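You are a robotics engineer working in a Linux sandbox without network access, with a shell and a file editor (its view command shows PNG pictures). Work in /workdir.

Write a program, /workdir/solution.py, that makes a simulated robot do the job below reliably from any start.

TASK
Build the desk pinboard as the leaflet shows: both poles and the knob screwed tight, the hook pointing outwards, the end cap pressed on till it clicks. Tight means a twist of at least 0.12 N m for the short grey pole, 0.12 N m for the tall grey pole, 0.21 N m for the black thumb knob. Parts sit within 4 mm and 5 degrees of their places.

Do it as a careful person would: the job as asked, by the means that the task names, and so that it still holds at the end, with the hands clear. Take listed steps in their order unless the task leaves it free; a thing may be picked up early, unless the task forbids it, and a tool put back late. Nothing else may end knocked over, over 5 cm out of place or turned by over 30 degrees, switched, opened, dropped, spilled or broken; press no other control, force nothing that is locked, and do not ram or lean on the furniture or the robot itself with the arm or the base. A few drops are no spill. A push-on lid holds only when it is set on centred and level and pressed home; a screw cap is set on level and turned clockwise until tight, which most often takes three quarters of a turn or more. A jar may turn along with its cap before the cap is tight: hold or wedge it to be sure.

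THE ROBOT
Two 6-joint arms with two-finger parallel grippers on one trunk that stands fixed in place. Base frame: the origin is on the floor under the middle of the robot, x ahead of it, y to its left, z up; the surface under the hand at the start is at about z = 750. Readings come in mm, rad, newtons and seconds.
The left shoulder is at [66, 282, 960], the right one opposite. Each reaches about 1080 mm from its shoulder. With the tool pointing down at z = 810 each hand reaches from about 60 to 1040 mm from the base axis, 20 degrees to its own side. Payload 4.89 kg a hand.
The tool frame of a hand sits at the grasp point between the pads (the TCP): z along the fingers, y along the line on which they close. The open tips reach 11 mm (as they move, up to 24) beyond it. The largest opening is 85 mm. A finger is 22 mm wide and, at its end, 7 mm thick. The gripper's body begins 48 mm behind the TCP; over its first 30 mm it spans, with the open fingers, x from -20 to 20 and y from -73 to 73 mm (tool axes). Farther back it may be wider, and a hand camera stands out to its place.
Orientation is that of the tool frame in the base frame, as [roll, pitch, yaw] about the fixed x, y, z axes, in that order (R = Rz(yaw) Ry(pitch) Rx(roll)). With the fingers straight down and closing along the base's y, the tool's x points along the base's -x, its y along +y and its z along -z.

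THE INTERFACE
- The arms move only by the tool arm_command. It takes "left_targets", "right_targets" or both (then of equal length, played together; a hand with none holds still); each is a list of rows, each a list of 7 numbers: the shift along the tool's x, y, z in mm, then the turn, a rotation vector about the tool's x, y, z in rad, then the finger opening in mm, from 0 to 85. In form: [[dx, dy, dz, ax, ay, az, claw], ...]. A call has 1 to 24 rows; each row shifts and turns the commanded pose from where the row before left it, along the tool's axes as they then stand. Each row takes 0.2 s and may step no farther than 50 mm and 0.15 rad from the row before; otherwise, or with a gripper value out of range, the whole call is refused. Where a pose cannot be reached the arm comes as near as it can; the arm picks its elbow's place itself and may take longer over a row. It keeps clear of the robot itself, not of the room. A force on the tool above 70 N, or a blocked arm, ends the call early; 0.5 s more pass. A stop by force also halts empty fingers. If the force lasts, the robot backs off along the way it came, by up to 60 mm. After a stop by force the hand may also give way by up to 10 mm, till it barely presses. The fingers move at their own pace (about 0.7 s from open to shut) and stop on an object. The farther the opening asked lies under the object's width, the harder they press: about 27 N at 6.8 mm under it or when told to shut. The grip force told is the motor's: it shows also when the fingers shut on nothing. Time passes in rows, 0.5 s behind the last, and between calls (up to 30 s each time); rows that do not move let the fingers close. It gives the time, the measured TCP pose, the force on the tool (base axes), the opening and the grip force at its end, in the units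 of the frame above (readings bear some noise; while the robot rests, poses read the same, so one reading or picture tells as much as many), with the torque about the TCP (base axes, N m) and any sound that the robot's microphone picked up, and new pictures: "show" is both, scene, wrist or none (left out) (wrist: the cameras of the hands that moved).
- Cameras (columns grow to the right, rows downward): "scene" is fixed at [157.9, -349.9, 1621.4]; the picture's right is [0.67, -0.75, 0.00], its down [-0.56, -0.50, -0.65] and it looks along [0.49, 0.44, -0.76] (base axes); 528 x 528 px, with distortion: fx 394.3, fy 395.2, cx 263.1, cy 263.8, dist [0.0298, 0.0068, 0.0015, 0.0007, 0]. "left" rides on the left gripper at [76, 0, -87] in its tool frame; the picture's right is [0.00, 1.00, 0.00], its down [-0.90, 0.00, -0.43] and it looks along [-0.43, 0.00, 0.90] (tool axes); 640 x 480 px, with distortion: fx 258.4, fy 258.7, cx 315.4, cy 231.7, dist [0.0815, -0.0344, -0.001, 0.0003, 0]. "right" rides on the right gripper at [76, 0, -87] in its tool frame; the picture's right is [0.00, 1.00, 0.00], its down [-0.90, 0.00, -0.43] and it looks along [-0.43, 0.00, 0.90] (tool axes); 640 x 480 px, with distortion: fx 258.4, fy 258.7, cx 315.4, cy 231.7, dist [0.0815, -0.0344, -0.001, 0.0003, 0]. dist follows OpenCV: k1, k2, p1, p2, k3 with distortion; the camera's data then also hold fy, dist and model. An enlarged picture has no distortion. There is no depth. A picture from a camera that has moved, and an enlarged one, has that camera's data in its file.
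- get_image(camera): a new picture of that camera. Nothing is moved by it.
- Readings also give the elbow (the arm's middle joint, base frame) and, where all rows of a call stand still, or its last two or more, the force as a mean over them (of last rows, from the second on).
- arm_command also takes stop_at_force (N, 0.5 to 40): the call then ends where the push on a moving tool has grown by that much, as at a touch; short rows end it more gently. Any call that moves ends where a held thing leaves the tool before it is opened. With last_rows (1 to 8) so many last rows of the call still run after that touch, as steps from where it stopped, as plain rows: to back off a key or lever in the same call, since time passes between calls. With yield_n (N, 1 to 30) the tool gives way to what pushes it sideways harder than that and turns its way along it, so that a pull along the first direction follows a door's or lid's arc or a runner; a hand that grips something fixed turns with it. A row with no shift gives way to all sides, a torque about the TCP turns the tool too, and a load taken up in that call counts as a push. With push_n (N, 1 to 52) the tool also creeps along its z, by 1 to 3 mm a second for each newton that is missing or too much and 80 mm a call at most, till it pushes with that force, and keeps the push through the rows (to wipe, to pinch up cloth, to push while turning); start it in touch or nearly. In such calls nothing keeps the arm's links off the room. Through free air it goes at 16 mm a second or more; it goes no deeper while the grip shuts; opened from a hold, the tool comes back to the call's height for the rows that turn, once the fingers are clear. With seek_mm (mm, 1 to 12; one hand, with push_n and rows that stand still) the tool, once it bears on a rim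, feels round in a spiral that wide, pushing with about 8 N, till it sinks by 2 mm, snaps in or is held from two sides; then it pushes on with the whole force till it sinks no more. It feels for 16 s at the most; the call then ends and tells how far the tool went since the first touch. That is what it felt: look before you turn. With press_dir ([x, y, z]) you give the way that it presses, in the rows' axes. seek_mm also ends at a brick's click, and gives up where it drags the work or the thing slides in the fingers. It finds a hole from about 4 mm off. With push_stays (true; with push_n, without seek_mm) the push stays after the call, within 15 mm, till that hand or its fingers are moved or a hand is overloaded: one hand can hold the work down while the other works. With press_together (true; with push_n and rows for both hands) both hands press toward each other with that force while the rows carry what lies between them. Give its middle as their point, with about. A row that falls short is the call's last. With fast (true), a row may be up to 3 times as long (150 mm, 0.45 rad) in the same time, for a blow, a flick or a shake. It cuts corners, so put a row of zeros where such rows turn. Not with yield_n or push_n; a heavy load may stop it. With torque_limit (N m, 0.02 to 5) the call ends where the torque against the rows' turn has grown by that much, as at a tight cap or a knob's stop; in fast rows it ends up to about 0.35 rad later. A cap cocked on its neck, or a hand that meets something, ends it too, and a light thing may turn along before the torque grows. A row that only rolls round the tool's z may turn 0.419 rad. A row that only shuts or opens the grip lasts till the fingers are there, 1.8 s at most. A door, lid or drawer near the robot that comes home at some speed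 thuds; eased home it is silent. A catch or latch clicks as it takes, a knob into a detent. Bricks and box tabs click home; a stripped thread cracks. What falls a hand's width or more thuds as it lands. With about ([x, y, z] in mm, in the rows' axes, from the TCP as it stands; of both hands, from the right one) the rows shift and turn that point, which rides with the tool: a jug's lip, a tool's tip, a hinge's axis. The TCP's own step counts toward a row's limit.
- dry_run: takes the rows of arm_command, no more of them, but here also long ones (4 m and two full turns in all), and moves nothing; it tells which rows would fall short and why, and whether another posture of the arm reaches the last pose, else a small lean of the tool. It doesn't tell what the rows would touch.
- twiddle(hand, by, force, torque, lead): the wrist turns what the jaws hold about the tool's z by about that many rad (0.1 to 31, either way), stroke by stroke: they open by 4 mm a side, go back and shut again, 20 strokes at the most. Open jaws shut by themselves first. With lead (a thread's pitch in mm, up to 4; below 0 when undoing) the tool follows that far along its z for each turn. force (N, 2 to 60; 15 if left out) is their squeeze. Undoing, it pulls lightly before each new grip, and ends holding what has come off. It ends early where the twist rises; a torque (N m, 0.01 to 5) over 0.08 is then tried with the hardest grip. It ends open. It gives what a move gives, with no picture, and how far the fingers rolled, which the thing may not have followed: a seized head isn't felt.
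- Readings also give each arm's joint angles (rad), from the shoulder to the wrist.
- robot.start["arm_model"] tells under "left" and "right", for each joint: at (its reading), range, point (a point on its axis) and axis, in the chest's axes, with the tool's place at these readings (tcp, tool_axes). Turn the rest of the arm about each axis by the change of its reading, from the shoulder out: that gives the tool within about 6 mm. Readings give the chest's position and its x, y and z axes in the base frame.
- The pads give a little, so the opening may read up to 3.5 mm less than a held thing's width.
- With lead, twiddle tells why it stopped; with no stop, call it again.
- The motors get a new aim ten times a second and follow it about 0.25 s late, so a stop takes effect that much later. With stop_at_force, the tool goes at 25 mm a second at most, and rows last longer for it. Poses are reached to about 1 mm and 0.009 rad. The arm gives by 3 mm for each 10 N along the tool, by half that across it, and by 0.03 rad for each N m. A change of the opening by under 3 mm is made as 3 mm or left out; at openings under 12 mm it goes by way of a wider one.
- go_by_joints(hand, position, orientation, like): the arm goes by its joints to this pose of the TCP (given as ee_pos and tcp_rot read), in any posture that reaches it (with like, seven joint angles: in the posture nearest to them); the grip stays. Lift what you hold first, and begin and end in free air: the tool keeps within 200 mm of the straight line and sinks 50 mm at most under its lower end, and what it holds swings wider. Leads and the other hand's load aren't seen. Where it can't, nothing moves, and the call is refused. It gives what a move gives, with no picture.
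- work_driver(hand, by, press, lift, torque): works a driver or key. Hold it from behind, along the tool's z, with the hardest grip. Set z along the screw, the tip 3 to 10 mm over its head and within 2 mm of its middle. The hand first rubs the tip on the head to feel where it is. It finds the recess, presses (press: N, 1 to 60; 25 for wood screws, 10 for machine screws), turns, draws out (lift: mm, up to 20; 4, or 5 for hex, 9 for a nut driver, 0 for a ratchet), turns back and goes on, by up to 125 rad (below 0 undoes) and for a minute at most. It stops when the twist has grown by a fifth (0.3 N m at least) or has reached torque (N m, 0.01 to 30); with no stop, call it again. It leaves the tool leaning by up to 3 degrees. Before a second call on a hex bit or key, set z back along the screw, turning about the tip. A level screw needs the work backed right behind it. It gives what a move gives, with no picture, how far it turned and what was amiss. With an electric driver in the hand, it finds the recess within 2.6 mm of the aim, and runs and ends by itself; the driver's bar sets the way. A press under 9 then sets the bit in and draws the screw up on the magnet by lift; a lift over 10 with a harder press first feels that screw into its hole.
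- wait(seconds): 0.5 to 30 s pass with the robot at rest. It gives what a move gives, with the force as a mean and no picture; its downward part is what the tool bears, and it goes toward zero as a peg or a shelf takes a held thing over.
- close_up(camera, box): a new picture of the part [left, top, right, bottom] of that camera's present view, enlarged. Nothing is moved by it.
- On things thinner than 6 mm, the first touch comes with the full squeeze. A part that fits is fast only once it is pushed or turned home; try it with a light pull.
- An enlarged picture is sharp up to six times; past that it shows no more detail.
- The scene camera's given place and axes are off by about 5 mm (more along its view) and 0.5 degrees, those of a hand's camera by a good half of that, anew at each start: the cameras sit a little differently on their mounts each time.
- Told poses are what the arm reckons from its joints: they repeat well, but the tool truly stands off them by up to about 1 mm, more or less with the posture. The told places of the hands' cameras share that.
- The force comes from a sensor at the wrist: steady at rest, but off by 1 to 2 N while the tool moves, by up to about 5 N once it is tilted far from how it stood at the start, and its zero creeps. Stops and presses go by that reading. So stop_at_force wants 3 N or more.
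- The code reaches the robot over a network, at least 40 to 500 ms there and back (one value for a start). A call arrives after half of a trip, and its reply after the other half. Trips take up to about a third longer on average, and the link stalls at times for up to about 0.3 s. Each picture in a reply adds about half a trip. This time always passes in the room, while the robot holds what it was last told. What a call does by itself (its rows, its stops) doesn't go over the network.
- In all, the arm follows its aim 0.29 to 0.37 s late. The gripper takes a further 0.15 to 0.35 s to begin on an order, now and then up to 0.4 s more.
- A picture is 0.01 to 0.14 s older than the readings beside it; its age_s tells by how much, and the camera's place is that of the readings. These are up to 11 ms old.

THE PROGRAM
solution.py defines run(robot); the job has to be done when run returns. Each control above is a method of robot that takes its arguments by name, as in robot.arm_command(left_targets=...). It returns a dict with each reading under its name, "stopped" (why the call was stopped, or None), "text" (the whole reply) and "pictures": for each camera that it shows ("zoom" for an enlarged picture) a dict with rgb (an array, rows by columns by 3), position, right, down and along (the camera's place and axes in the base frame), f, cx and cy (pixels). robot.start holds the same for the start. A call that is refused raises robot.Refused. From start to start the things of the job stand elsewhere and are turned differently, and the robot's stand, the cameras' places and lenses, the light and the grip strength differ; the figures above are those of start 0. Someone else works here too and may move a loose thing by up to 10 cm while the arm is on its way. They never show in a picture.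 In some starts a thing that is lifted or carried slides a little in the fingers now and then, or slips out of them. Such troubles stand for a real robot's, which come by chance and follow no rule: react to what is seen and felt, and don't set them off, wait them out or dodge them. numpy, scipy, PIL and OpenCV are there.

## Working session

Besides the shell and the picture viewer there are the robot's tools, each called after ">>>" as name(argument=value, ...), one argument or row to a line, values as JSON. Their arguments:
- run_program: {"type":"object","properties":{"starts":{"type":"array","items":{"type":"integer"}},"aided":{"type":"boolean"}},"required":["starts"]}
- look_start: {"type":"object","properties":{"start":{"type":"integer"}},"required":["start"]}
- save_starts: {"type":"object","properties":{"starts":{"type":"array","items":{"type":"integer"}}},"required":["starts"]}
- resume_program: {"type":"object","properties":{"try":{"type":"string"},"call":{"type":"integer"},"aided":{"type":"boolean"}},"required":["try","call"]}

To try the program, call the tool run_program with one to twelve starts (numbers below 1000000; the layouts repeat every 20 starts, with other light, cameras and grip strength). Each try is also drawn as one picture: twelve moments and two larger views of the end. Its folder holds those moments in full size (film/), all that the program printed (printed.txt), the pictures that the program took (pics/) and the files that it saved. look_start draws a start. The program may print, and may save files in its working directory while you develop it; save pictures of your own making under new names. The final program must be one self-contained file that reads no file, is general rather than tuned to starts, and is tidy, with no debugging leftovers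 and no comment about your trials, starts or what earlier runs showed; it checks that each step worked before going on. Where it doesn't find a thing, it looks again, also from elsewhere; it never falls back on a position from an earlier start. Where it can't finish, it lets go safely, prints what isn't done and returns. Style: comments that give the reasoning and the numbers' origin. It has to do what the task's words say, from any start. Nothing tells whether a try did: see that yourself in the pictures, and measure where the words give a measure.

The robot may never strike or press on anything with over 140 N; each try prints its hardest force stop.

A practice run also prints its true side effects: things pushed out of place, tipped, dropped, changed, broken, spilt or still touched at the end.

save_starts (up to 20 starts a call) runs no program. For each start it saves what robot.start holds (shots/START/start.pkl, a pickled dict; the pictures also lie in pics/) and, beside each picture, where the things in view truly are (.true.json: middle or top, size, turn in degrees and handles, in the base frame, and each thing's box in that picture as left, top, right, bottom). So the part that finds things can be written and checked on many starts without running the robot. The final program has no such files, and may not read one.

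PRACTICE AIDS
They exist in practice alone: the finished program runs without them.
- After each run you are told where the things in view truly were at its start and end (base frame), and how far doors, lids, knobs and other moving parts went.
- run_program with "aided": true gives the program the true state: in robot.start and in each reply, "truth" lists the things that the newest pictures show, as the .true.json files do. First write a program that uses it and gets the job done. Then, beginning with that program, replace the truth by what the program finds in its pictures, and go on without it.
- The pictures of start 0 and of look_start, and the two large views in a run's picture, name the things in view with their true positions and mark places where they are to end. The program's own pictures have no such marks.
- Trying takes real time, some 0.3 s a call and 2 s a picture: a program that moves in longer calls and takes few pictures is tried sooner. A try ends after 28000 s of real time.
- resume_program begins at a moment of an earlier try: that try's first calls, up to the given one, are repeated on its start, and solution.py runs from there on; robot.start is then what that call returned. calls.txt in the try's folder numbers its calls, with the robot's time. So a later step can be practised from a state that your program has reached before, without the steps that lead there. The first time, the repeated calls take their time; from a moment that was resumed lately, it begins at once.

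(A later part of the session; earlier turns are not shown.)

```bash
cd /workdir && cat src/10_geometry.py src/20_parts.py src/25_kit.py
```

```text
import math
from collections import namedtuple
from functools import lru_cache
from itertools import product

import cv2
import numpy as np
from scipy.spatial.transform import Rotation

# ======================================================================================
# Frames. Lengths are in mm, angles in rad; a pose is a 4 x 4 matrix.
# ======================================================================================

UP = np.array([0.0, 0.0, 1.0])
DOWN = np.diag([-1.0, 1.0, -1.0])   # tool: fingers down, camera on the robot's side
TABLE = 750.0                       # height of the desk top, from the task


def turn(x=0.0, y=0.0, z=0.0):
    """The rotation matrix of the rotation vector (x, y, z)."""
    return cv2.Rodrigues(np.array([x, y, z], float))[0]


def frame(place=(0, 0, 0), axes=None):
    pose = np.eye(4)
    pose[:3, 3] = place
    if axes is not None:
        pose[:3, :3] = axes
    return pose


def inverse(pose):
    return frame(-pose[:3, :3].T @ pose[:3, 3], pose[:3, :3].T)


def apply(pose, points):
    return np.asarray(points, float) @ pose[:3, :3].T + pose[:3, 3]


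def shifted(pose, by):
    return frame(by) @ pose


def raised(pose, by):
    return shifted(pose, by * UP)


def twist(step):
    """The pose that shifts by step[:3] and turns by step[3:]."""
    return frame(step[:3], turn(*step[3:]))


def rotvec(axes):
    return Rotation.from_matrix(axes).as_rotvec()


def heading(pose):
    return math.atan2(pose[1, 0], pose[0, 0])


def unit(vector):
    return vector / np.linalg.norm(vector, axis=-1, keepdims=True)


def wrap(angle):
    return (angle + math.pi) % (2 * math.pi) - math.pi


# ======================================================================================
# Solids: every thing is a few boxes and upright tubes in a frame of its own.
# ======================================================================================

class Box:
    def __init__(self, xs, ys, zs, colour=None, edges=True):
        self.low, self.high = np.sort(np.array([xs, ys, zs], float), axis=1).T
        self.colour, self.edges = colour, edges

    def distance(self, points):
        """Signed distance of the points from the solid."""
        over = np.maximum(self.low - points, points - self.high)
        return np.linalg.norm(np.maximum(over, 0), axis=-1) + np.minimum(over.max(-1), 0)

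    def blocks(self, points, rays):
        """Whether the solid lies on the way from each point to point + ray."""
        rays = np.where(np.abs(rays) < 1e-9, 1e-9, rays)
        a, b = (self.low - points) / rays, (self.high - points) / rays
        return np.maximum(np.minimum(a, b).max(-1), 0) < np.minimum(np.maximum(a, b).min(-1), 1)

    def outline(self, eye, step):
        """Points on the edges that may show in a picture, each with the edge's direction."""
        for axis in range(3):
            i, j = (axis + 1) % 3, (axis + 2) % 3
            for a in (self.low[i], self.high[i]):
                for b in (self.low[j], self.high[j]):
                    start, end = self.low.copy(), self.high.copy()
                    start[i] = end[i] = a
                    start[j] = end[j] = b
                    yield line_points(start, end, step)

    def skin(self, step):
        """Points all over the surface, about step apart."""
        ticks = (np.linspace(a, b, math.ceil((b - a) / step) + 1) for a, b in zip(self.low, self.high))
        points = np.array(list(product(*ticks)))
        return points[self.distance(points) > -1e-6]


class Tube:
    def __init__(self, radius, zs, colour=None, bore=0.0, at=(0, 0), edges=True):
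        self.radius, self.bore, self.at = radius, bore, np.array(at, float)
        self.low = np.array([*(self.at - radius), zs[0]])
        self.high = np.array([*(self.at + radius), zs[1]])
        self.colour, self.edges = colour, edges

    def distance(self, points):
        r = np.linalg.norm(points[..., :2] - self.at, axis=-1)
        across = np.maximum(r - self.radius, self.bore - r) if self.bore else r - self.radius
        along = np.maximum(self.low[2] - points[..., 2], points[..., 2] - self.high[2])
        return (np.hypot(np.maximum(across, 0), np.maximum(along, 0))
                + np.minimum(np.maximum(across, along), 0))

    def blocks(self, points, rays):
        start, way = points[:, :2] - self.at, rays[:, :2]
        square = (way ** 2).sum(-1) + 1e-12
        nearest = -(start * way).sum(-1) / square
        miss = (start ** 2).sum(-1) - nearest ** 2 * square
        half, half_bore = (np.sqrt(np.maximum(r * r - miss, 0) / square)
                           for r in (self.radius, self.bore))
        rise = np.where(np.abs(rays[:, 2]) < 1e-9, 1e-9, rays[:, 2])
        a, b = (self.low[2] - points[:, 2]) / rise, (self.high[2] - points[:, 2]) / rise
        first = np.maximum(np.maximum(np.minimum(a, b), nearest - half), 0)
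        last = np.minimum(np.minimum(np.maximum(a, b), nearest + half), 1)
        through_bore = (first >= nearest - half_bore) & (last <= nearest + half_bore)
        return (first < last) & ~through_bore

    def outline(self, eye, step):
        for radius in filter(None, (self.radius, self.bore)):
            count = max(12, int(2 * math.pi * radius / step))
            angle = np.arange(count) * 2 * math.pi / count
            out = np.c_[np.cos(angle), np.sin(angle), np.zeros(count)]
            for z in (self.low[2], self.high[2]):
                yield out * radius + [*self.at, z], np.cross(UP, out)
        to_eye = eye[:2] - self.at
        if np.linalg.norm(to_eye) > 1.5 * self.radius:
            for side in (-1, 1):
                angle = (math.atan2(to_eye[1], to_eye[0])
                         + side * math.acos(self.radius / np.linalg.norm(to_eye)))
                x, y = self.at + self.radius * np.array([math.cos(angle), math.sin(angle)])
                yield line_points(np.array([x, y, self.low[2]]),
                                  np.array([x, y, self.high[2]]), step)

    def skin(self, step):
        angles = np.linspace(0, 2 * math.pi, max(8, int(2 * math.pi * self.radius / step)), False)
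        levels = np.linspace(self.low[2], self.high[2], math.ceil((self.high - self.low)[2] / step) + 1)
        return np.array([[*(self.at + self.radius * np.array([math.cos(a), math.sin(a)])), z]
                         for a, z in product(angles, levels)])


def line_points(start, end, step):
    """Points along a line, none within 2 mm of its ends, where corners are rounded."""
    length = np.linalg.norm(end - start)
    along = np.linspace(2, length - 2, int(max(length - 4, 0) / step))
    way = (end - start) / max(length, 1e-9)
    return start + along[:, None] * way, np.tile(way, (len(along), 1))


def hull(solids):
    """The box round all the solids."""
    return Box(*zip(np.min([s.low for s in solids], 0), np.max([s.high for s in solids], 0)))


def skin(solids, step):
    return np.vstack([solid.skin(step) for solid in solids])


def gaps(points, radii, bodies, within):
    """The room between balls at the points and each body, a (pose, solids) pair, near them."""
    result = [within]
    for pose, solids in bodies:
        local = apply(inverse(pose), points)
        near = hull(solids).distance(local) - radii < within
        if near.any():
            result.append(min((solid.distance(local[near]) - radii[near]).min() for solid in solids))
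    return np.minimum(result, within)


def hidden(points, eye, bodies):
    """Which points one of the bodies hides from the eye."""
    rays = eye - points
    points = points + 0.4 * unit(rays)   # off the surface that they lie on
    result = np.zeros(len(points), bool)
    for pose, solids in bodies:
        local, local_rays = apply(inverse(pose), points), rays @ pose[:3, :3]
        for solid in solids:
            result |= solid.blocks(local, local_rays)
    return result


# ======================================================================================
# The kit, as measured in calibrated close-ups. The base's frame is the pinboard's: its
# origin lies on the desk midway between the studs, x runs from the short pole to the tall
# one and y to the back. The other parts have their origin under their holes.
# ======================================================================================

STUD = 135.0   # half the distance between the studs


def stud(x, foot, top):
    """An M6 stud with its chamfered end."""
    return [Tube(3, (foot, top - 0.6), at=(x, 0)), Tube(2.4, (top - 0.01, top), at=(x, 0))]


def pole(length, foot=0.0):
    """A pole of 16 mm, chamfered to 11 mm at its top."""
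    return [Tube(8, (foot, length - 3), "grey"), Tube(5.5, (length - 0.01, length))]


BASE = [Box((-159.7, 159.7), (-73, 26.4), (0.5, 13.6), "slate"),
        *stud(-STUD, 14, 31), *stud(STUD, 14, 31)]
LEDGE = [Box((-150, 150), (-14.9, 14.9), (0, 3.9), "cream"),
         Tube(4, (3.99, 4), at=(-STUD, 0)), Tube(5, (3.99, 4), at=(STUD, 0)),
         Box((-116, -55), (-67.2, -14.9), (0, 3.9), "cream"),
         Tube(24, (4, 14), "cream", bore=21, at=(-88, -41)),
         Box((-54.8, 114.8), (-62.9, -15.3), (0, 19.6), "cream")]
SHORT_POLE = pole(145)
TALL_POLE = pole(187.5) + stud(0, 187.5, 201.5)
PANEL = [Box((-120, 120), (-4.5, 4.5), (0, 119.8), "cream"),
         Box((-113, 113), (-4.6, 4.6), (7, 113), "pink"),
         *(Tube(12.5, zs, "cream", bore=8.7, at=(x, 0))
           for x in (-STUD, STUD) for zs in ((0, 18), (102, 120)))]
SPACER = [Tube(12, (0, 45.2), "purple", bore=8.7)]
HOOK = [Tube(13.5, (0, 15), "black", bore=8.7),
        Box((-59.7, -12), (-6.3, 6.3), (0.5, 7.1), "black"),
        Box((-59.7, -53.8), (-6.3, 6.3), (7.1, 21.1), "black")]
CAP = [Tube(11.9, (0, 16.8), "cream"), Tube(8, (16.8, 19.5), "cream", edges=False)]
SHELF = [Tube(60, (0, 8), "wood", bore=8.7), Tube(15, (8, 23), "cream", bore=8.7)]
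KNOB = [Tube(15.7, (6, 18), "black"), Tube(11, (0, 6), "black", edges=False),
        Tube(9, (18, 20.5), "black", edges=False)]
CUP = [Tube(20, (2, 62), "teal", bore=17), Tube(17, (0, 3), "teal", edges=False)]


# What else stands on the desk. The leaflet is a board that leans back by 0.24 rad on a prop.
POLE_BLOCK = [Box((-60, 60), (-30, 30), (0, 36), "wood")]
PANEL_REST = [Box((-76, 76), (-28, 28), (0, 28), "dark wood")]
LEAFLET = [Box((-210, 210), (0, 4), (0, 297), "paper")]
WIPER = [Box((-52, 52), (-22, 22), (0, 21), "blue")]
CARDS = [Box((-38, 38), (-25, 25), (0, 20), "yellow")]


def tip_reach(opening):
    """How far the finger tips stand beyond the TCP: 24 mm when shut, 11 mm when open.

    The fingers swing on links of 57 mm, which stand straight at an opening of 12 mm.
    """
    return 24.2 - 57 + math.sqrt(57 ** 2 - (opening / 2 - 6) ** 2)


def gripper(opening):
    """The gripper's solids in the tool's frame, as the other hand's camera shows them."""
    half, tip = opening / 2, tip_reach(opening)
    solids = [Tube(39, (-190, -98)), Box((-20, 20), (-42, 42), (-100, -48)),
              Box((-56, -30), (-19, 19), (-122, -80))]
    for side in (-1, 1):
        solids += [Box((-11, 11), (side * half, side * (half + 7.5)), (tip - 38, tip)),
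                   Box((-11, 11), (side * half, side * (half + 14)), (tip - 38, tip - 8)),
                   Box((-14, 14), (side * half, side * (half + 30)), (tip - 54, tip - 40)),
                   Box((-20, 20), (side * min(half, 0.55 * half + 3), side * (0.45 * half + 54)),
                       (-98, tip - 50))]
    return solids


CAMERA_HOUSING = Box((38, 98), (-14, 14), (-125, -82))


class Thing:
    """Something on the desk; its pose is None till it has been found."""

    def __init__(self, name, solids, spins=1):
        self.name, self.solids, self.pose = name, solids, None
        self.hull = hull(solids)
        # The turns about its z that leave it looking the same.
        self.spins = [frame(axes=turn(z=2 * math.pi * k / spins)) for k in range(spins)]
        self.round = spins > 2

    @property
    def body(self):
        return self.pose, self.solids

    @property
    def middle(self):
        return apply(self.pose, (self.hull.low + self.hull.high) / 2)


# A way to hold a part: the pads close on `width` mm, about the upright line through (x, y),
# with their ends no lower than `floor`. At heading 0 they close along the part's y.
Hold = namedtuple("Hold", "x y floor width heading")


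class Part(Thing):
    """place: its origin on the pinboard. entry: how far above that it is still free.

    twist: what the task calls tight, in N m, if it is screwed on.
    """

    def __init__(self, name, solids, place, entry, holds, spins=24, twist=0.0):
        super().__init__(name, solids, spins)
        self.place, self.entry, self.holds, self.twist = frame(place), entry, holds, twist


def kit():
    """The parts in the leaflet's order."""
    half, quarter = math.pi, math.pi / 2
    hook_holds = [Hold(0, 0, 2.5, 27, side + off) for side in (0, half) for off in (0, -0.35, 0.35)]
    hook_holds += [Hold(-23.1, 0, 2.5, 73.2, side) for side in (quarter, -quarter)]
    return [
        # The ledge is held across its tray and the panel off its middle, so that the
        # hand's camera sees a ring, which tells whether they have slid lengthwise.
        Part("ledge", LEDGE, (0, 0, 14), 17, [Hold(0, -39, 6, 48, 0), Hold(30, -39, 6, 48, half)], 1),
        Part("short pole", SHORT_POLE, (-STUD, 0, 18), 13, [Hold(0, 0, 115, 16, 0)], twist=0.12),
        Part("tall pole", TALL_POLE, (STUD, 0, 18), 13, [Hold(0, 0, 158, 16, 0)], twist=0.12),
        Part("panel", PANEL, (0, 0, 18), 201.5, [Hold(-38, 0, 90, 9, 0)], 2),
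        Part("spacer", SPACER, (STUD, 0, 138), 81.5, [Hold(0, 0, 20, 24, 0)]),
        Part("hook", HOOK, (-STUD, 0, 138), 25, hook_holds, 1),
        Part("end cap", CAP, (-STUD, 0, 153), 10, [Hold(0, 0, 3, 24, 0)]),
        Part("shelf", SHELF, (STUD, 0, 183), 36.5, [Hold(0, 0, 10, 30, 0)]),
        Part("knob", KNOB, (STUD, 0, 206), 13.5, [Hold(0, 0, 4, 31, 0)], twist=0.21),
        Part("cup", CUP, (-88, -41, 18), 10, [Hold(0, 0, 34, 40, 0)]),
    ]


def grip_pose(hold, lean):
    """The tool's pose in the part's frame; it leans about the line on which the pads close."""
    axes = turn(z=hold.heading) @ DOWN @ turn(y=lean)
    tip = tip_reach(hold.width)
    # A leaning pad is shifted toward its low corner, so that it still covers a low part.
    on_line = np.array([-8 * math.sin(lean), 0, tip - 6])
    low_corner = np.array([-11 * np.sign(math.sin(lean)), 0, tip])
    return frame((*(np.array([hold.x, hold.y]) - (axes @ on_line)[:2]),
                  hold.floor - (axes @ low_corner)[2]), axes)
```

```bash
cd /workdir && cat src/30_fit.py src/40_arm.py
```

```text
# ======================================================================================
# Pictures, and fitting a thing's edges to them
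# ======================================================================================

def camera_pose(picture):
    axes = np.array([picture["right"], picture["down"], picture["along"]]).T
    return frame(picture["position"], Rotation.from_matrix(axes).as_matrix())


class View:
    """An enlarged picture (these have no distortion) and the place of its camera."""

    def __init__(self, picture, mount, screens=()):
        self.rgb = np.asarray(picture["rgb"])
        self.f, self.centre = picture["f"], np.array([picture["cx"], picture["cy"]])
        self.told = camera_pose(picture)
        self.pose = self.told @ mount
        self.screens = list(screens)   # bodies that may be in the way, such as the fingers
        self._slopes = {}

    @property
    def eye(self):
        return self.pose[:3, 3]

    def project(self, points):
        local = (points - self.eye) @ self.pose[:3, :3]
        return self.f * local[..., :2] / np.maximum(local[..., 2:], 1.0) + self.centre

    def shows(self, points, margin=4):
        pixels = self.project(points)
        size = np.array(self.rgb.shape[1::-1])
        inside = ((pixels > margin) & (pixels < size - 1 - margin)).all(-1)
        return inside & ~hidden(points, self.eye, self.screens)

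    def scale(self, point):
        """Pixels to the mm at this point."""
        return self.f / max((point - self.eye) @ self.pose[:3, 2], 20.0)

    def edge_strength(self, pixels, normals, blur):
        """The colour step across edges with these normals, along one row of pixels each."""
        if blur not in self._slopes:
            smooth = cv2.GaussianBlur(self.rgb.astype(np.float32), (0, 0), blur)
            gain = 2.5 * math.hypot(blur, 1) / 8   # so that a clean step reads as its height
            self._slopes[blur] = [smooth] + [cv2.Sobel(smooth, -1, *axis, scale=gain)
                                             for axis in ((1, 0), (0, 1))]
        level, dx, dy = (sample(image, pixels) for image in self._slopes[blur])
        nx, ny = normals[:, 0, None, None], normals[:, 1, None, None]
        across, along = (np.sqrt((slope ** 2).mean(-1))
                         for slope in (dx * nx + dy * ny, dy * nx - dx * ny))
        # As a share of the brightness there, an edge is as strong in the shade as in the light.
        return np.maximum(across - along, 0) / (level.mean((1, 2))[:, None] + 20)


def sample(image, pixels):
    pixels = pixels.astype(np.float32)
    return cv2.remap(image, pixels[..., 0], pixels[..., 1], cv2.INTER_LINEAR,
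                     borderMode=cv2.BORDER_REPLICATE)


class Edges:
    """The points on a thing's edges that one view should show, for a guess of its pose."""

    def __init__(self, view, solids, pose, spacing=5):
        self.view = view
        self.scale = view.scale(apply(pose, (solids[0].low + solids[0].high) / 2))
        eye = apply(inverse(pose), view.eye)
        pieces = [piece for solid in solids if solid.edges
                  for piece in solid.outline(eye, max(spacing / self.scale, 0.7))]
        local, ways = (np.vstack(column) for column in zip(*pieces))
        seen = ~hidden(local, eye, [(np.eye(4), solids)]) & view.shows(apply(pose, local))
        self.local = local[seen]
        self.pixels = view.project(apply(pose, self.local))
        ways = view.project(apply(pose, self.local + 0.1 * ways[seen])) - self.pixels
        self.normals = unit(ways[:, ::-1] * [1, -1] + 1e-12)

    def __len__(self):
        return len(self.local)

    def slopes(self, pose_of, values):
        """How far each point moves across its edge, in pixels, for each of the values."""
        columns = []
        for step in 1e-4 * np.eye(len(values)):
            moved = self.view.project(apply(pose_of(values + step), self.local))
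            columns.append(((moved - self.pixels) * self.normals).sum(-1) / 1e-4)
        return np.array(columns).T

    def profile(self, reach, blur):
        """Edge strength along each point's normal, and the offsets that it was read at."""
        offsets = np.arange(-math.ceil(reach) - 1, math.ceil(reach) + 1.1, 0.5)
        pixels = self.pixels[:, None] + offsets[:, None] * self.normals[:, None]
        return self.view.edge_strength(pixels, self.normals, blur), offsets

    def match(self, reach):
        """The offset to the likeliest edge within reach pixels, and a weight for it."""
        strength, offsets = self.profile(reach, 1.2)
        before, here, after = strength[:, :-2], strength[:, 1:-1], strength[:, 2:]
        peaks = np.where((here >= before) & (here > after), clear_edge(here), 0)
        best = (peaks * np.exp(-(offsets[1:-1] / reach) ** 2)).argmax(1)
        a, b, c, weight = (m[np.arange(len(self)), best] for m in (before, here, after, peaks))
        return offsets[best + 1] + 0.25 * (c - a) / np.maximum(2 * b - a - c, 1e-6), weight


def clear_edge(strength):
    """0 for grain (steps of 1 or 2 %), toward 1 for a clear edge (from about 10 %)."""
    return strength ** 2 / (strength ** 2 + 0.05 ** 2)


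Fit = namedtuple("Fit", "pose support count")


def fit(solids, guess, views, spread, about=None, search=True):
    """Move a thing from the guess till its edges lie on those in the views.

    spread: how far off the guess may be, in three shifts and three turns along the axes
    of the frame `about` (the room's axes at the thing's origin if left out). The result's
    support is the share of the `count` edge points in view that found an edge.
    """
    about = frame(guess[:3, 3]) if about is None else about
    spread = np.array(spread, float)
    free = np.eye(6)[spread > 0] * spread
    rest = inverse(about) @ guess

    def pose_of(values):
        return about @ twist(values @ free) @ rest

    def edges_at(values, spacing=5):
        found = (Edges(view, solids, pose_of(values), spacing) for view in views)
        return [edges for edges in found if len(edges) > 3]

    values = np.zeros(len(free))
    if search:
        values = coarse_search(edges_at(values, 8), pose_of, len(free))
    for reach_mm, reach_px in ((1.5, 4), (1.0, 3), (0.6, 2.5), (0.4, 2), (0.4, 2)):
        normal, pull = np.eye(len(free)), -values
        for edges in edges_at(values):
            reach = max(reach_mm * edges.scale, reach_px)
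            offset, weight = edges.match(reach)
            slopes = edges.slopes(pose_of, values)
            # Neighbouring points share their errors, so each counts as good to 3 pixels.
            weight = weight / (1 + (2 * offset / reach) ** 2) / 3 ** 2
            normal += slopes.T @ (slopes * weight[:, None])
            pull += slopes.T @ (offset * weight)
        values = values + np.linalg.solve(normal, pull)
    hits = []
    for edges in edges_at(values):
        tolerance = max(0.5 * edges.scale, 1.5)
        offset, weight = edges.match(tolerance)
        hits.extend(weight * (np.abs(offset) < tolerance))
    return Fit(pose_of(values), float(np.mean(hits)) if hits else 0.0, len(hits))


def coarse_search(all_edges, pose_of, size):
    """Try many poses within the spread, so that no edge locks on to its neighbour."""
    values = np.zeros(size)
    tables = []
    for edges in all_edges:
        slopes = edges.slopes(pose_of, values)
        reach = min(np.abs(slopes).sum(1).max(), 150)
        blur = float(np.clip(round(0.5 * edges.scale), 1.2, 3))
        strength, offsets = edges.profile(reach, blur)
        tables.append((slopes, clear_edge(strength), offsets))
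    if not tables:
        return values
    trials = np.random.default_rng(0).uniform(-1, 1, (2500, size))
    for _ in range(3):
        score = 0
        for slopes, clear, offsets in tables:
            index = np.rint((trials @ slopes.T - offsets[0]) * 2).astype(int)
            score = score + clear[np.arange(len(clear)), np.clip(index, 0, len(offsets) - 1)].sum(1)
        best = trials[np.argsort(-score * (1 - 0.03 * (trials ** 2).mean(1)))[:25]]
        scatter = np.random.default_rng(1).normal(0, 0.06, (40, 1, size))
        trials = np.vstack([best, (best + scatter).reshape(-1, size)])
    return best[0]


def calibrate(solids, pose, views, mount):
    """Find how a hand's camera truly sits, from views of one thing at several wrist turns.

    Turning the wrist swings the camera round the tool's true axis, which shows where that
    axis lies in the camera's frame; the thing's known size gives the distance. Returns the
    mount's correction, the thing's pose and the remaining error in pixels.
    """
    # The mount is off by about 3 mm and 0.3 degrees; the arm's reckoning tilts the desk a bit.
    spread = np.array([3, 3, 3, 0.006, 0.006, 0.006, 10, 10, 0.01, 0.002, 0.002, 0.05])
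    matches = []
    for view in views:
        own = fit(solids, pose, [view], (8, 8, 3, 0.004, 0.004, 0.03))
        edges = Edges(view, solids, own.pose)
        offset, weight = edges.match(2.5)
        matches.append((view, edges, edges.pixels + offset[:, None] * edges.normals, weight))

    def poses_of(values):
        step = values * spread
        return twist(step[:6]), frame(pose[:3, 3]) @ twist(step[6:]) @ frame(axes=pose[:3, :3])

    def errors(values):
        correction, thing = poses_of(values)
        result = []
        for view, edges, found, _ in matches:
            view.pose = view.told @ mount @ correction
            result.append(((view.project(apply(thing, edges.local)) - found) * edges.normals).sum(1))
        return np.concatenate(result)

    values, weight = np.zeros(12), np.concatenate([match[3] for match in matches])
    for tolerance in (20, 5, 1, 1, 1):
        error = errors(values)
        slopes = np.array([errors(values + step) - error for step in 1e-4 * np.eye(12)]).T / 1e-4
        weighted = slopes.T * weight / (1 + (error / tolerance) ** 2) / 3 ** 2
        values -= np.linalg.solve(weighted @ slopes + np.eye(12), weighted @ error + values)
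    error = np.abs(errors(values))
    correction, thing = poses_of(values)
    return mount @ correction, thing, float(np.median(error[weight > 0.5]))


# ======================================================================================
# An arm, its gripper and its camera
# ======================================================================================

# Lengths from robot.start["arm_model"]: the upper arm, the forearm, the link between the
# last two wrist joints, the TCP's distance from them, and how far the tool runs inward of
# the plane in which the arm bends.
UPPER_ARM, FOREARM, WRIST_LINK, TOOL, OFFSET = 425.0, 392.0, 100.0, 242.0, 134.0
REACH = UPPER_ARM + FOREARM - 10   # never quite stretched
ROLL_LIMIT = 2.98                  # the last joint ends at 3.05


class Arm:
    def __init__(self, robot, hand):
        self.robot, self.hand = robot, hand
        self.side = 1 if hand == "left" else -1
        self.root = np.add(robot.start["chest position"], robot.start["arm_model"][hand]["point"][0])
        self.read(robot.start)
        self.aim, self.opening = self.pose, 85.0
        self.lens = robot.start["pictures"][hand]
        self.camera = inverse(self.pose) @ camera_pose(self.lens)   # in the tool's frame, as told
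        self.mount = np.eye(4)                                      # its correction
        self.part, self.in_hand = None, None                        # what it holds, and how

    # ---- geometry ----

    def wrist(self, place, axis):
        """For a tool at this place along this axis: the wrist's middle, the way in which
        the arm reaches out, the way to its left, and the way of the wrist's link."""
        middle = place - TOOL * axis
        x, y = (middle - self.root)[:2]
        bearing = math.atan2(y, x) + self.side * math.asin(min(OFFSET / math.hypot(x, y), 1))
        ahead = np.array([math.cos(bearing), math.sin(bearing), 0])
        left = np.cross(UP, ahead)
        return middle, ahead, left, unit(np.cross(axis, left))

    def roll(self, pose):
        """The last joint's angle."""
        link = self.wrist(pose[:3, 3], pose[:3, 2])[3]
        return math.atan2(link @ pose[:3, 1], -link @ pose[:3, 0])

    def rolled(self, place, axis, roll):
        """The tool's pose at this place, along this axis, with the last joint at this angle."""
        link = self.wrist(place, axis)[3]
        return frame(place, np.array([-link, np.cross(link, axis), axis]).T @ turn(z=roll))

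    def balls(self, pose):
        """Centres and radii of balls that fill the arm's links; None if out of reach."""
        middle, ahead, left, link = self.wrist(pose[:3, 3], pose[:3, 2])
        inward, bend = -self.side * left, middle - WRIST_LINK * link
        out, up = (bend - self.root) @ ahead, (bend - self.root) @ UP
        span = math.hypot(out, up)
        if not 250 < span < REACH or out < 100 or abs(self.roll(pose)) > ROLL_LIMIT:
            return None
        rise = math.atan2(up, out) + math.acos((UPPER_ARM ** 2 + span ** 2 - FOREARM ** 2)
                                               / (2 * UPPER_ARM * span))
        elbow = self.root + UPPER_ARM * (math.cos(rise) * ahead + math.sin(rise) * UP)
        # The radii are the housings' as pictures show them, and 8 mm to spare.
        links = [(elbow + 138 * inward, elbow + 7 * inward, 66),
                 (elbow + 7 * inward, bend - 127 * inward, 50),
                 (bend - 150 * inward, bend, 48),
                 (bend - 20 * link, middle, 48),
                 (middle - 20 * pose[:3, 2], middle + 60 * pose[:3, 2], 48)]
        pieces = [np.linspace([*a, r], [*b, r], int(np.linalg.norm(b - a) / 25) + 2) for a, b, r in links]
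        return np.vstack(pieces)[:, :3], np.vstack(pieces)[:, 3]

    # ---- moving ----

    def read(self, reply):
        angles = reply[self.hand + "_tcp_rot"]
        self.pose = frame(reply[self.hand + "_ee_pos"], Rotation.from_euler("xyz", angles).as_matrix())
        self.width = reply[self.hand + "_gripper_width"]
        self.force = np.array(reply[self.hand + "_ft_force"])
        self.reply = reply

    def follow(self, poses, **options):
        """Play one row for each pose; returns why the arm stopped early, or None."""
        for first in range(0, len(poses), 24):
            rows = []
            for pose in poses[first:first + 24]:
                step, self.aim = inverse(self.aim) @ pose, pose
                rows.append([*map(float, [*step[:3, 3], *rotvec(step[:3, :3]), self.opening])])
            self.read(self.robot.arm_command(**{self.hand + "_targets": rows}, **options))
            stopped = self.reply["stopped"]
            miss = self.pose[:3, 3] - self.aim[:3, 3]
            if stopped and "on the row's line" in stopped:   # a touch, always on an upright way
                self.aim = raised(self.aim, miss[2])
            elif stopped or "push_n" in options:
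                self.aim = self.pose
            elif np.linalg.norm(miss) > 8:
                self.aim, stopped = self.pose, "it fell short"
            elif not options:
                self.resync(miss)
            if stopped:
                return stopped
        return None

    def resync(self, miss):
        """Keep self.aim on the robot's own aim, from which the rows count.

        The arm stands up to 0.45 mm (each way) and 0.005 rad off its aim; more is drift.
        """
        self.aim = shifted(self.aim, miss * (1 if np.linalg.norm(miss) > 1 else 0.2))
        if np.linalg.norm(rotvec(self.aim[:3, :3].T @ self.pose[:3, :3])) > 0.011:
            self.aim = frame(self.aim[:3, 3], self.pose[:3, :3])

    def move(self, pose, step=30, **options):
        return self.follow(between(self.aim, pose, step) + [pose], **options)

    def lift(self, by, step=15):
        return self.move(raised(self.aim, by), step)

    def feel_down(self, by, step=2.5, force=6):
        """Go down till something is touched; short rows keep the touch gentle."""
        return self.move(raised(self.aim, -by), step, stop_at_force=force)

    def grip(self, opening):
        self.opening = min(opening, 85.0)
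        self.follow([self.aim] * 3)

    # ---- looking ----

    def look(self, points, margin=12):
        """An enlarged picture that frames the points, as far as the camera sees them."""
        local = apply(inverse(self.pose @ self.camera), points)
        slopes = local[:, :2] / np.maximum(local[:, 2:], 20)
        # The lens's first term of distortion is all that matters for framing.
        slopes *= 1 + self.lens["dist"][0] * np.minimum((slopes ** 2).sum(1, keepdims=True), 1)
        size = np.array(self.lens["rgb"].shape[1::-1])
        pixels = np.clip(self.lens["f"] * slopes + [self.lens["cx"], self.lens["cy"]], 0, size)
        low, high = pixels.min(0) - margin, pixels.max(0) + margin
        box = size * np.clip(((high - low) / size).max(), 1 / 6, 1)   # sharp up to six times
        corner = np.clip((low + high - box) / 2, 0, size - box)
        reply = self.robot.close_up(camera=self.hand, box=[*map(round, [*corner, *(corner + box)])])
        return View(reply["pictures"]["zoom"], self.mount, [(self.pose, gripper(self.width))])


def between(start, end, step):
    """Poses on the straight way, at most step mm and 0.14 rad (a row's limit is 0.15) apart."""
    shift, swing = end[:3, 3] - start[:3, 3], rotvec(start[:3, :3].T @ end[:3, :3])
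    count = math.ceil(max(np.linalg.norm(shift) / step, np.linalg.norm(swing) / 0.14, 1e-3))
    return [frame(start[:3, 3] + share * shift, start[:3, :3] @ turn(*(share * swing)))
            for share in np.arange(1, count + 1) / count]
```

```bash
cd /workdir && cat src/50_plan.py src/60_job.py
```

```text
# ======================================================================================
# Planning: grips, routes and viewpoints that keep the whole arm clear of the room
# ======================================================================================

class Setback(Exception):
    """A step did not work; it may be tried again."""


@lru_cache(None)
def hand_balls(opening):
    """Points on the hand, and the room that each wants: 0.5 mm at the tips, more further up."""
    solids = gripper(opening) + [CAMERA_HOUSING]
    points = np.vstack([solid.skin(7 if solid.high[2] > -10 else 13) for solid in solids])
    return points, 0.5 + 0.04 * (tip_reach(opening) - points[:, 2])


def clearance(arm, pose, opening, bodies, within, load=None):
    """The gaps between the bodies and the arm, with a load's points in the tool's frame."""
    links = arm.balls(pose)
    if links is None:
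        return np.array([-np.inf])
    points, radii = hand_balls(round(opening))
    if load is not None:
        points, radii = np.vstack([points, load]), np.r_[radii, np.zeros(len(load))]
    return gaps(np.vstack([apply(pose, points), links[0]]), np.r_[radii, links[1]], bodies, within)


def crowding(arm, poses, opening, bodies, load=None):
    """0 where all the poses leave 12 mm of room, up to 1 for each tight spot, inf at a touch."""
    worst = 0.0
    for pose in poses:
        room = clearance(arm, pose, opening, bodies, 12.0, load)
        if room.min() < 0:
            return math.inf
        worst = max(worst, ((1 - room / 12) ** 2).sum())
    return worst


def cheapest(options, extra_cost, limit=math.inf):
    """Of (cost, option) pairs, the one with the least cost once the dear extra is added."""
    best = (limit, None)
    for cost, option in sorted(options, key=lambda pair: pair[0]):
        if cost >= best[0]:
            break
        cost += extra_cost(option)
        if cost < best[0]:
            best = (cost, option)
    return best


def strain(arm, pose):
    """A cost for awkward poses: the tool far from upright, rolled far, or on the other side."""
    slant = math.acos(np.clip(-pose[2, 2], -1, 1))
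    if slant > 1.0 or arm.balls(pose) is None:
        return math.inf
    return 0.6 * slant + 0.1 * abs(arm.roll(pose)) + np.linalg.norm(pose[:3, 3] - arm.root) / 2000


def best_spin(arm, part, at, grip, lift, opening, bodies, limit=math.inf):
    """The cost and the pose of a part at `at`, turned as suits the hand that comes down on it."""
    options = [(strain(arm, at @ spin @ grip), at @ spin) for spin in part.spins]
    heights = np.linspace(0, lift, int(lift / 40) + 2)
    return cheapest(options, lambda pose: crowding(
        arm, [raised(pose @ grip, height) for height in heights], opening, bodies), limit)


def pulled_in(arm, pose):
    """The pose, drawn toward the shoulder till the arm reaches it."""
    for _ in range(30):
        if arm.balls(pose) is not None:
            break
        pose = shifted(pose, 10 * unit((arm.root - pose[:3, 3]) * [1, 1, 0]))
    return pose


def way_through(arm, stops, step):
    """Poses from stop to stop; the last joint turns evenly, so it never runs into its end."""
    poses = [stops[0]]
    for start, end in zip(stops, stops[1:]):
        rolls = arm.roll(start), arm.roll(end)
        count = int(abs(rolls[1] - rolls[0]) / 0.8) + 1
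        for share in np.arange(1, count + 1) / count:
            mix = start + share * (end - start)
            poses += between(poses[-1], arm.rolled(mix[:3, 3], unit(mix[:3, 2]),
                                                   np.interp(share, (0, 1), rolls)), step)
    return poses[1:]


def route(arm, goal, bodies, load=None):
    """Poses that lead to the goal: straight if there is 25 mm of room, else up and over."""
    start = arm.aim

    def room_at(pose):
        return clearance(arm, pose, arm.opening, bodies, 25.0, load).min()

    def shortfall(poses):
        """How much room is missing; near its ends a way cannot have more than they have."""
        worst = 0.0
        for pose in poses:
            wanted = min([25.0] + [room + 0.15 * np.linalg.norm((pose - end)[:3, 3]) - 2
                                   for end, room in ends])
            room = room_at(pose)
            if room < min(wanted, 2):
                return math.inf
            worst = max(worst, wanted - room)
        return 30 * worst

    ends = [(pose, room_at(pose)) for pose in (start, goal)]
    options = [[start, goal]]
    for rise, pull in product(range(0, 321, 40), (0, 120)):
        level = max(start[2, 3], goal[2, 3]) + rise
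        first, last = (pulled_in(arm, raised(pose, level - pose[2, 3])) for pose in (start, goal))
        half_way = way_through(arm, [first, last], 40)
        middle = half_way[len(half_way) // 2]
        toward_home = unit(np.array([350, 150 * arm.side, level]) - middle[:3, 3])
        options.append([start, first, shifted(middle, pull * toward_home), last, goal])
    lengths = [np.linalg.norm(np.diff(np.array(stops)[:, :3, 3], axis=0), axis=1).sum()
               for stops in options]
    _, stops = cheapest(zip(lengths, options), lambda stops: shortfall(way_through(arm, stops, 20)))
    if stops is None:
        raise Setback(f"the {arm.hand} arm has no clear way")
    return stops

# ======================================================================================
# The job
# ======================================================================================

HOVER = 55.0   # lifts a pole out of its block, and brings the finger tips over any part
# A stud finds its hole from about 1 mm off, so two rings of tries cover an error of 3 mm.
PECKS = [(radius * math.cos(angle), radius * math.sin(angle)) for radius, count in ((1.1, 6), (2.2, 12))
         for angle in np.arange(count) * 2 * math.pi / count]
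LEANS = np.radians([0, 10, -10, 20, -20, 30, -30, 40, -40, 50, -50])


class Job:
    def __init__(self, robot):
        self.robot = robot
        self.arms = [Arm(robot, "left"), Arm(robot, "right")]
        self.base, self.parts = Thing("base", BASE), kit()
        self.others, self.walls = [], []
        self.built = []   # the parts that are on the pinboard

    # ---- the room as an arm has to mind it ----

    def bodies(self, *without):
        held = [arm.part for arm in self.arms]
        return [thing.body for thing in [self.base] + self.parts + self.others
                if thing.pose is not None and thing not in without and thing not in held]

    def obstacles(self, arm, *without):
        waiting = self.home(self.other(arm)), [Tube(100, (-320, 25))]
        return self.bodies(*without) + self.walls + [waiting]

    def other(self, arm):
        return self.arms[arm is self.arms[0]]

    def home(self, arm):
        """Where an arm waits: high, short of the desk, with its camera on the desk's middle."""
        return frame((400, 370 * arm.side, 1200), turn(z=-0.85 * arm.side) @ turn(y=-0.45) @ DOWN)

    def load(self, arm):
        return None if arm.part is None else apply(arm.in_hand, skin(arm.part.solids, 12))

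    def travel(self, arm, goal, opening=None):
        for other in self.arms:
            if other is not arm and np.abs(other.aim - self.home(other)).max() > 5:
                self.go(other, self.home(other))
        if opening is not None and opening < arm.opening:
            arm.grip(opening)
        self.go(arm, goal)
        if opening is not None and opening > arm.opening:
            arm.grip(opening)

    def go(self, arm, goal):
        stops = route(arm, goal, self.obstacles(arm), self.load(arm))
        stopped = arm.follow(way_through(arm, stops, 25 if arm.part else 40) + [goal])
        if stopped:
            raise Setback(f"the {arm.hand} arm stopped on its way: {stopped}")

    # ---- looking ----

    def view(self, arm, points, *subjects):
        """A picture of the points, in which all but the subjects may hide something."""
        view = arm.look(points)
        other = self.other(arm)
        view.screens += self.bodies(*subjects) + [(other.pose, gripper(other.width))]
        view.screens += [(a.pose @ a.in_hand, a.part.solids) for a in self.arms
                         if a.part and a.part not in subjects]
        return view

    def measure(self, arm, thing, guess, spread, about=None):
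        view = self.view(arm, apply(guess, thing.hull.skin(40)), thing)
        return fit(thing.solids, guess, [view], spread, about)

    def measure_loose(self, arm, part):
        """Look whether a loose part is still where it was, and exactly where."""
        lean = 0.03 if part.solids in (SHORT_POLE, TALL_POLE, PANEL) else 0
        found = self.measure(arm, part, part.pose, (6, 6, 1, lean, lean, 0 if part.round else 0.04))
        if found.support < 0.55:
            return False
        part.pose = found.pose
        return True

    def measure_held(self, arm, witness=None):
        """Look how the part sits in the fingers now; the pads leave it free only in their plane.

        The hand's own camera can hardly tell a shift along its line of sight. witness: the
        correction that brings the other hand's camera into this arm's frame, to add its view.
        """
        part, guess = arm.part, arm.pose @ arm.in_hand
        if arm.width < 5:
            raise Setback(f"the {part.name} has slipped out of the fingers")
        points = apply(guess, Box(*zip(part.hull.low - 6, part.hull.high + 6)).skin(40))
        views = [self.view(arm, points, part)]
        if witness is not None:
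            views.append(self.view(self.other(arm), points, part))
            views[1].pose = witness @ views[1].pose
        spin = 0 if part.round else 0.03
        found = fit(part.solids, guess, views, (4, 0.7, 4, 0.01, 0.04, spin), arm.pose)
        if found.support < 0.5:
            raise Setback(f"the {part.name} is not seen in the fingers")
        if witness is not None:
            arm.in_hand = inverse(arm.pose) @ found.pose

    def see_board(self, arm, near):
        """Where this arm's camera sees the base and its poles, most closely round `near`."""
        poles = [part for part in self.built if part.solids in (SHORT_POLE, TALL_POLE)]
        solids = BASE + [Tube(s.radius, (s.low[2] + 18, s.high[2] + 18), at=part.place[:2, 3])
                         for part in poles for s in part.solids]
        views = [self.view(arm, points, self.base, *poles) for points in
                 (apply(self.base.pose, self.base.hull.skin(40)), near + Box(*[(-30, 30)] * 3).skin(60))]
        return fit(solids, self.base.pose, views, (3, 3, 0.7, 0, 0, 0.012))

    def measure_board(self, arm, near):
        found = self.see_board(arm, near)
        if found.support < 0.5:
            return False
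        self.move_board(found.pose)
        return True

    def move_board(self, pose):
        change = pose @ inverse(self.base.pose)
        for thing in [self.base] + self.built:
            thing.pose = change @ thing.pose

    def vantage(self, arm, poses, points):
        """Of these poses, the free one from which the camera sees most of the points."""
        def blind(pose):
            eye = pose @ arm.camera
            screens = self.bodies() + [(pose, gripper(arm.width))]
            if arm.part:
                screens.append((pose @ arm.in_hand, arm.part.solids))
            local = apply(inverse(eye), points)
            outside = (np.abs(local[:, :2]) > local[:, 2:] * [1.1, 0.8]).any(1)
            return (outside | hidden(points, eye[:3, 3], screens)).mean()

        options = [(strain(arm, pose) + 0.01 * rank + 2 * blind(pose), pose) for rank, pose in enumerate(poses)]
        _, pose = cheapest(options, lambda pose: crowding(
            arm, [pose], arm.opening, self.obstacles(arm), self.load(arm)))
        if pose is None:
            raise Setback("there is no room to look")
        return pose

    # ---- taking a part ----

    def goal(self, part):
        return self.base.pose @ part.place

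    def choose(self, part):
        """The arm, the hold, the grip and the part's turn that suit both ends of its way."""
        chosen = {}

        def cost(option):
            arm, hold, lean = option
            grip, bodies = grip_pose(hold, lean), self.obstacles(arm, part)
            points = apply(grip, hand_balls(round(hold.width) + 4)[0])
            if min(solid.distance(points).min() for solid in part.solids) < 0.5:
                return math.inf
            take, start = best_spin(arm, part, part.pose, grip, HOVER, wide(hold), bodies)
            if start is None:
                return math.inf
            put, _ = best_spin(arm, part, self.goal(part), grip, part.entry + 15, hold.width + 12, bodies)
            chosen[option] = arm, hold, grip, start
            return take + put

        options = [(abs(lean) * (3 if part.twist else 1), (arm, hold, lean))
                   for arm, hold, lean in product(self.arms, part.holds, LEANS)]
        _, option = cheapest(options, cost)
        if option is None:
            raise Setback(f"no grip on the {part.name} is in reach and clear of the room")
        return chosen[option]

    def take(self, part):
        for _ in range(4):
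            arm, hold, grip, part.pose = self.choose(part)
            planned = part.pose
            self.travel(arm, raised(planned @ grip, HOVER), wide(hold))
            if not self.measure_loose(arm, part):
                self.search(part)
            elif np.linalg.norm((part.pose - planned)[:3, 3]) < 6:
                break
        else:
            raise Setback(f"the {part.name} does not stay where it was seen")
        arm.move(raised(part.pose @ grip, HOVER - 10))
        if arm.feel_down(HOVER - 10, 5):
            arm.move(raised(arm.aim, HOVER))
            raise Setback(f"the fingers met something on their way to the {part.name}")
        arm.grip(0)
        if abs(arm.width - hold.width) > 4:
            arm.grip(wide(hold))
            arm.move(raised(arm.aim, HOVER))
            raise Setback(f"the fingers did not close on the {part.name}")
        # Closing has drawn the part to the middle between the pads.
        arm.part, arm.in_hand = part, inverse(arm.pose) @ part.pose
        arm.in_hand[1, 3] = inverse(grip)[1, 3]
        arm.move(raised(arm.aim, HOVER), 12)
        self.measure_held(arm)
        return arm

    # ---- putting it on ----

    def put_on(self, arm):
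        part = arm.part
        grip = inverse(arm.in_hand)
        _, goal = best_spin(arm, part, self.goal(part), grip, part.entry + 15, arm.width + 12,
                            self.obstacles(arm))
        if goal is None:
            raise Setback(f"the {part.name} cannot be brought to its place as it is held")
        spin = inverse(self.goal(part)) @ goal
        over = raised(goal @ grip, part.entry + 20)
        asides = sorted(product((0, -70, 70), (0, -80, 80), (10, 80)), key=np.linalg.norm)
        guides = apply(self.base.pose, self.guides(part))
        self.travel(arm, self.vantage(
            arm, [shifted(over, self.base.pose[:3, :3] @ by) for by in asides], guides))
        if not self.measure_board(arm, guides[0]):
            raise Setback("the base is not where it was")
        goal = self.goal(part) @ spin
        self.travel(arm, raised(goal @ grip, part.entry + 10))
        self.line_up(arm, raised(goal, part.entry + 10))
        self.lower(arm, goal)
        return goal

    def line_up(self, arm, wanted):
        """Bring the held part to this pose as the camera sees it.

        The arm rounds its turns to 0.009 rad, which is 1.7 mm at the tall pole's foot. So
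        the last correction is a mere shift, taken from a picture made after the last turn.
        """
        witness = self.base.pose @ inverse(self.see_board(self.other(arm), wanted[:3, 3] - 15 * UP).pose)
        for last in (False, False, True):
            self.measure_held(arm, witness)
            seen = arm.pose @ arm.in_hand
            if last or np.linalg.norm(rotvec(seen[:3, :3].T @ wanted[:3, :3])) < 0.01:
                break
            arm.move(wanted @ inverse(arm.in_hand), 10)
        arm.move(frame((arm.pose + wanted - seen)[:3, 3], arm.aim[:3, :3]), 10)

    def guides(self, part):
        """Points just over the ends of the studs or poles that the part goes over."""
        x, y, z = part.place[:3, 3] + [0, 0, part.entry + 1]
        places = [(STUD, 0, z), (-STUD, 0, z)] if x == 0 else [(x, y, z)]
        return np.vstack([np.add(places, by) for by in ((0, 0, 0), (5, 5, 0), (-5, 5, 0), (0, -7, 0))])

    def lower(self, arm, goal):
        """Lower the held part on to its place; where it lands on a rim, peck round for the hole."""
        part = arm.part
        enough = part.entry - 5 if part.twist or part.name == "end cap" else 2
        centre, best, tries = arm.aim, math.inf, 0
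        while tries < len(PECKS):
            arm.feel_down((arm.pose @ arm.in_hand - goal)[2, 3] + 2)
            left = (arm.pose @ arm.in_hand - goal)[2, 3]
            if left < enough:
                return
            if left < best - 2:
                centre, best, tries = arm.aim, left, 0
            arm.follow([raised(arm.aim, 3), shifted(centre, (*PECKS[tries], 3))])
            tries += 1
        raise Setback(f"the {part.name} does not go down to its place")

    def let_go(self, arm):
        part = arm.part
        part.pose = arm.pose @ arm.in_hand
        arm.part = None
        self.built.append(part)
        arm.grip(arm.width + 12)

    def screw(self, arm, part):
        for _ in range(6):
            arm.read(self.robot.twiddle(hand=arm.hand, by=31, force=15, torque=1.6 * part.twist, lead=1))
            arm.aim, arm.opening = arm.pose, arm.width
            if arm.reply["stopped"]:
                break

    def press(self, arm, part):
        top = apply(self.goal(part), (0, 0, 20))
        arm.move(raised(arm.aim, 35))
        arm.grip(0)
        arm.move(frame(top + [0, 0, 12] - 24 * arm.aim[:3, 2], arm.aim[:3, :3]))
        arm.feel_down(14, 2)
        for push in (20, 35, 50):
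            arm.follow([arm.aim] * 10, push_n=push, press_dir=[*map(float, -arm.aim[2, :3])])

    def fit_on(self, part):
        arm = self.take(part)
        goal = self.put_on(arm)
        self.let_go(arm) if not part.twist else None
        if part.twist:
            part.pose, arm.part = arm.pose @ arm.in_hand, None
            self.built.append(part)
            if arm.pose[2, 2] > -0.995:
                arm.grip(arm.width + 14)
                arm.move(raised(arm.aim, 45))
                grip = grip_pose(part.holds[0], 0)
                _, (arm, at) = cheapest([(0, (a, None)) for a in self.arms][:0] + [
                    (c, (a, p)) for a in self.arms for c, p in
                    [best_spin(a, part, raised(goal, 3), grip, 50, 36, self.obstacles(a, part))]], lambda o: 0)
                self.travel(arm, raised(at @ grip, 50), 40)
                found = self.measure(arm, part, at, (3, 3, 3, 0.04, 0.04, 0))
                self.measure_board(arm, apply(at, (0, 0, 10)))
                at = frame(self.goal(part)[:3, 3] + [0, 0, 3], at[:3, :3])
                arm.move(raised(at @ grip, 45))
                arm.move(raised(arm.aim, -45), 5, stop_at_force=6)
            self.screw(arm, part)
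            arm.grip(arm.width + 6)
        if part.name == "end cap":
            self.press(arm, part)
        arm.move(raised(arm.aim, HOVER))
        arm.grip(max(arm.opening, 50))
        found = self.measure(arm, part, goal, (2, 2, 5, 0.01, 0.01, 0 if part.round else 0.05))
        part.pose = found.pose if part.solids not in (SHORT_POLE, TALL_POLE) else goal


def wide(hold):
    """The opening with which the fingers come down round a part."""
    return min(hold.width + 22, 85)
```

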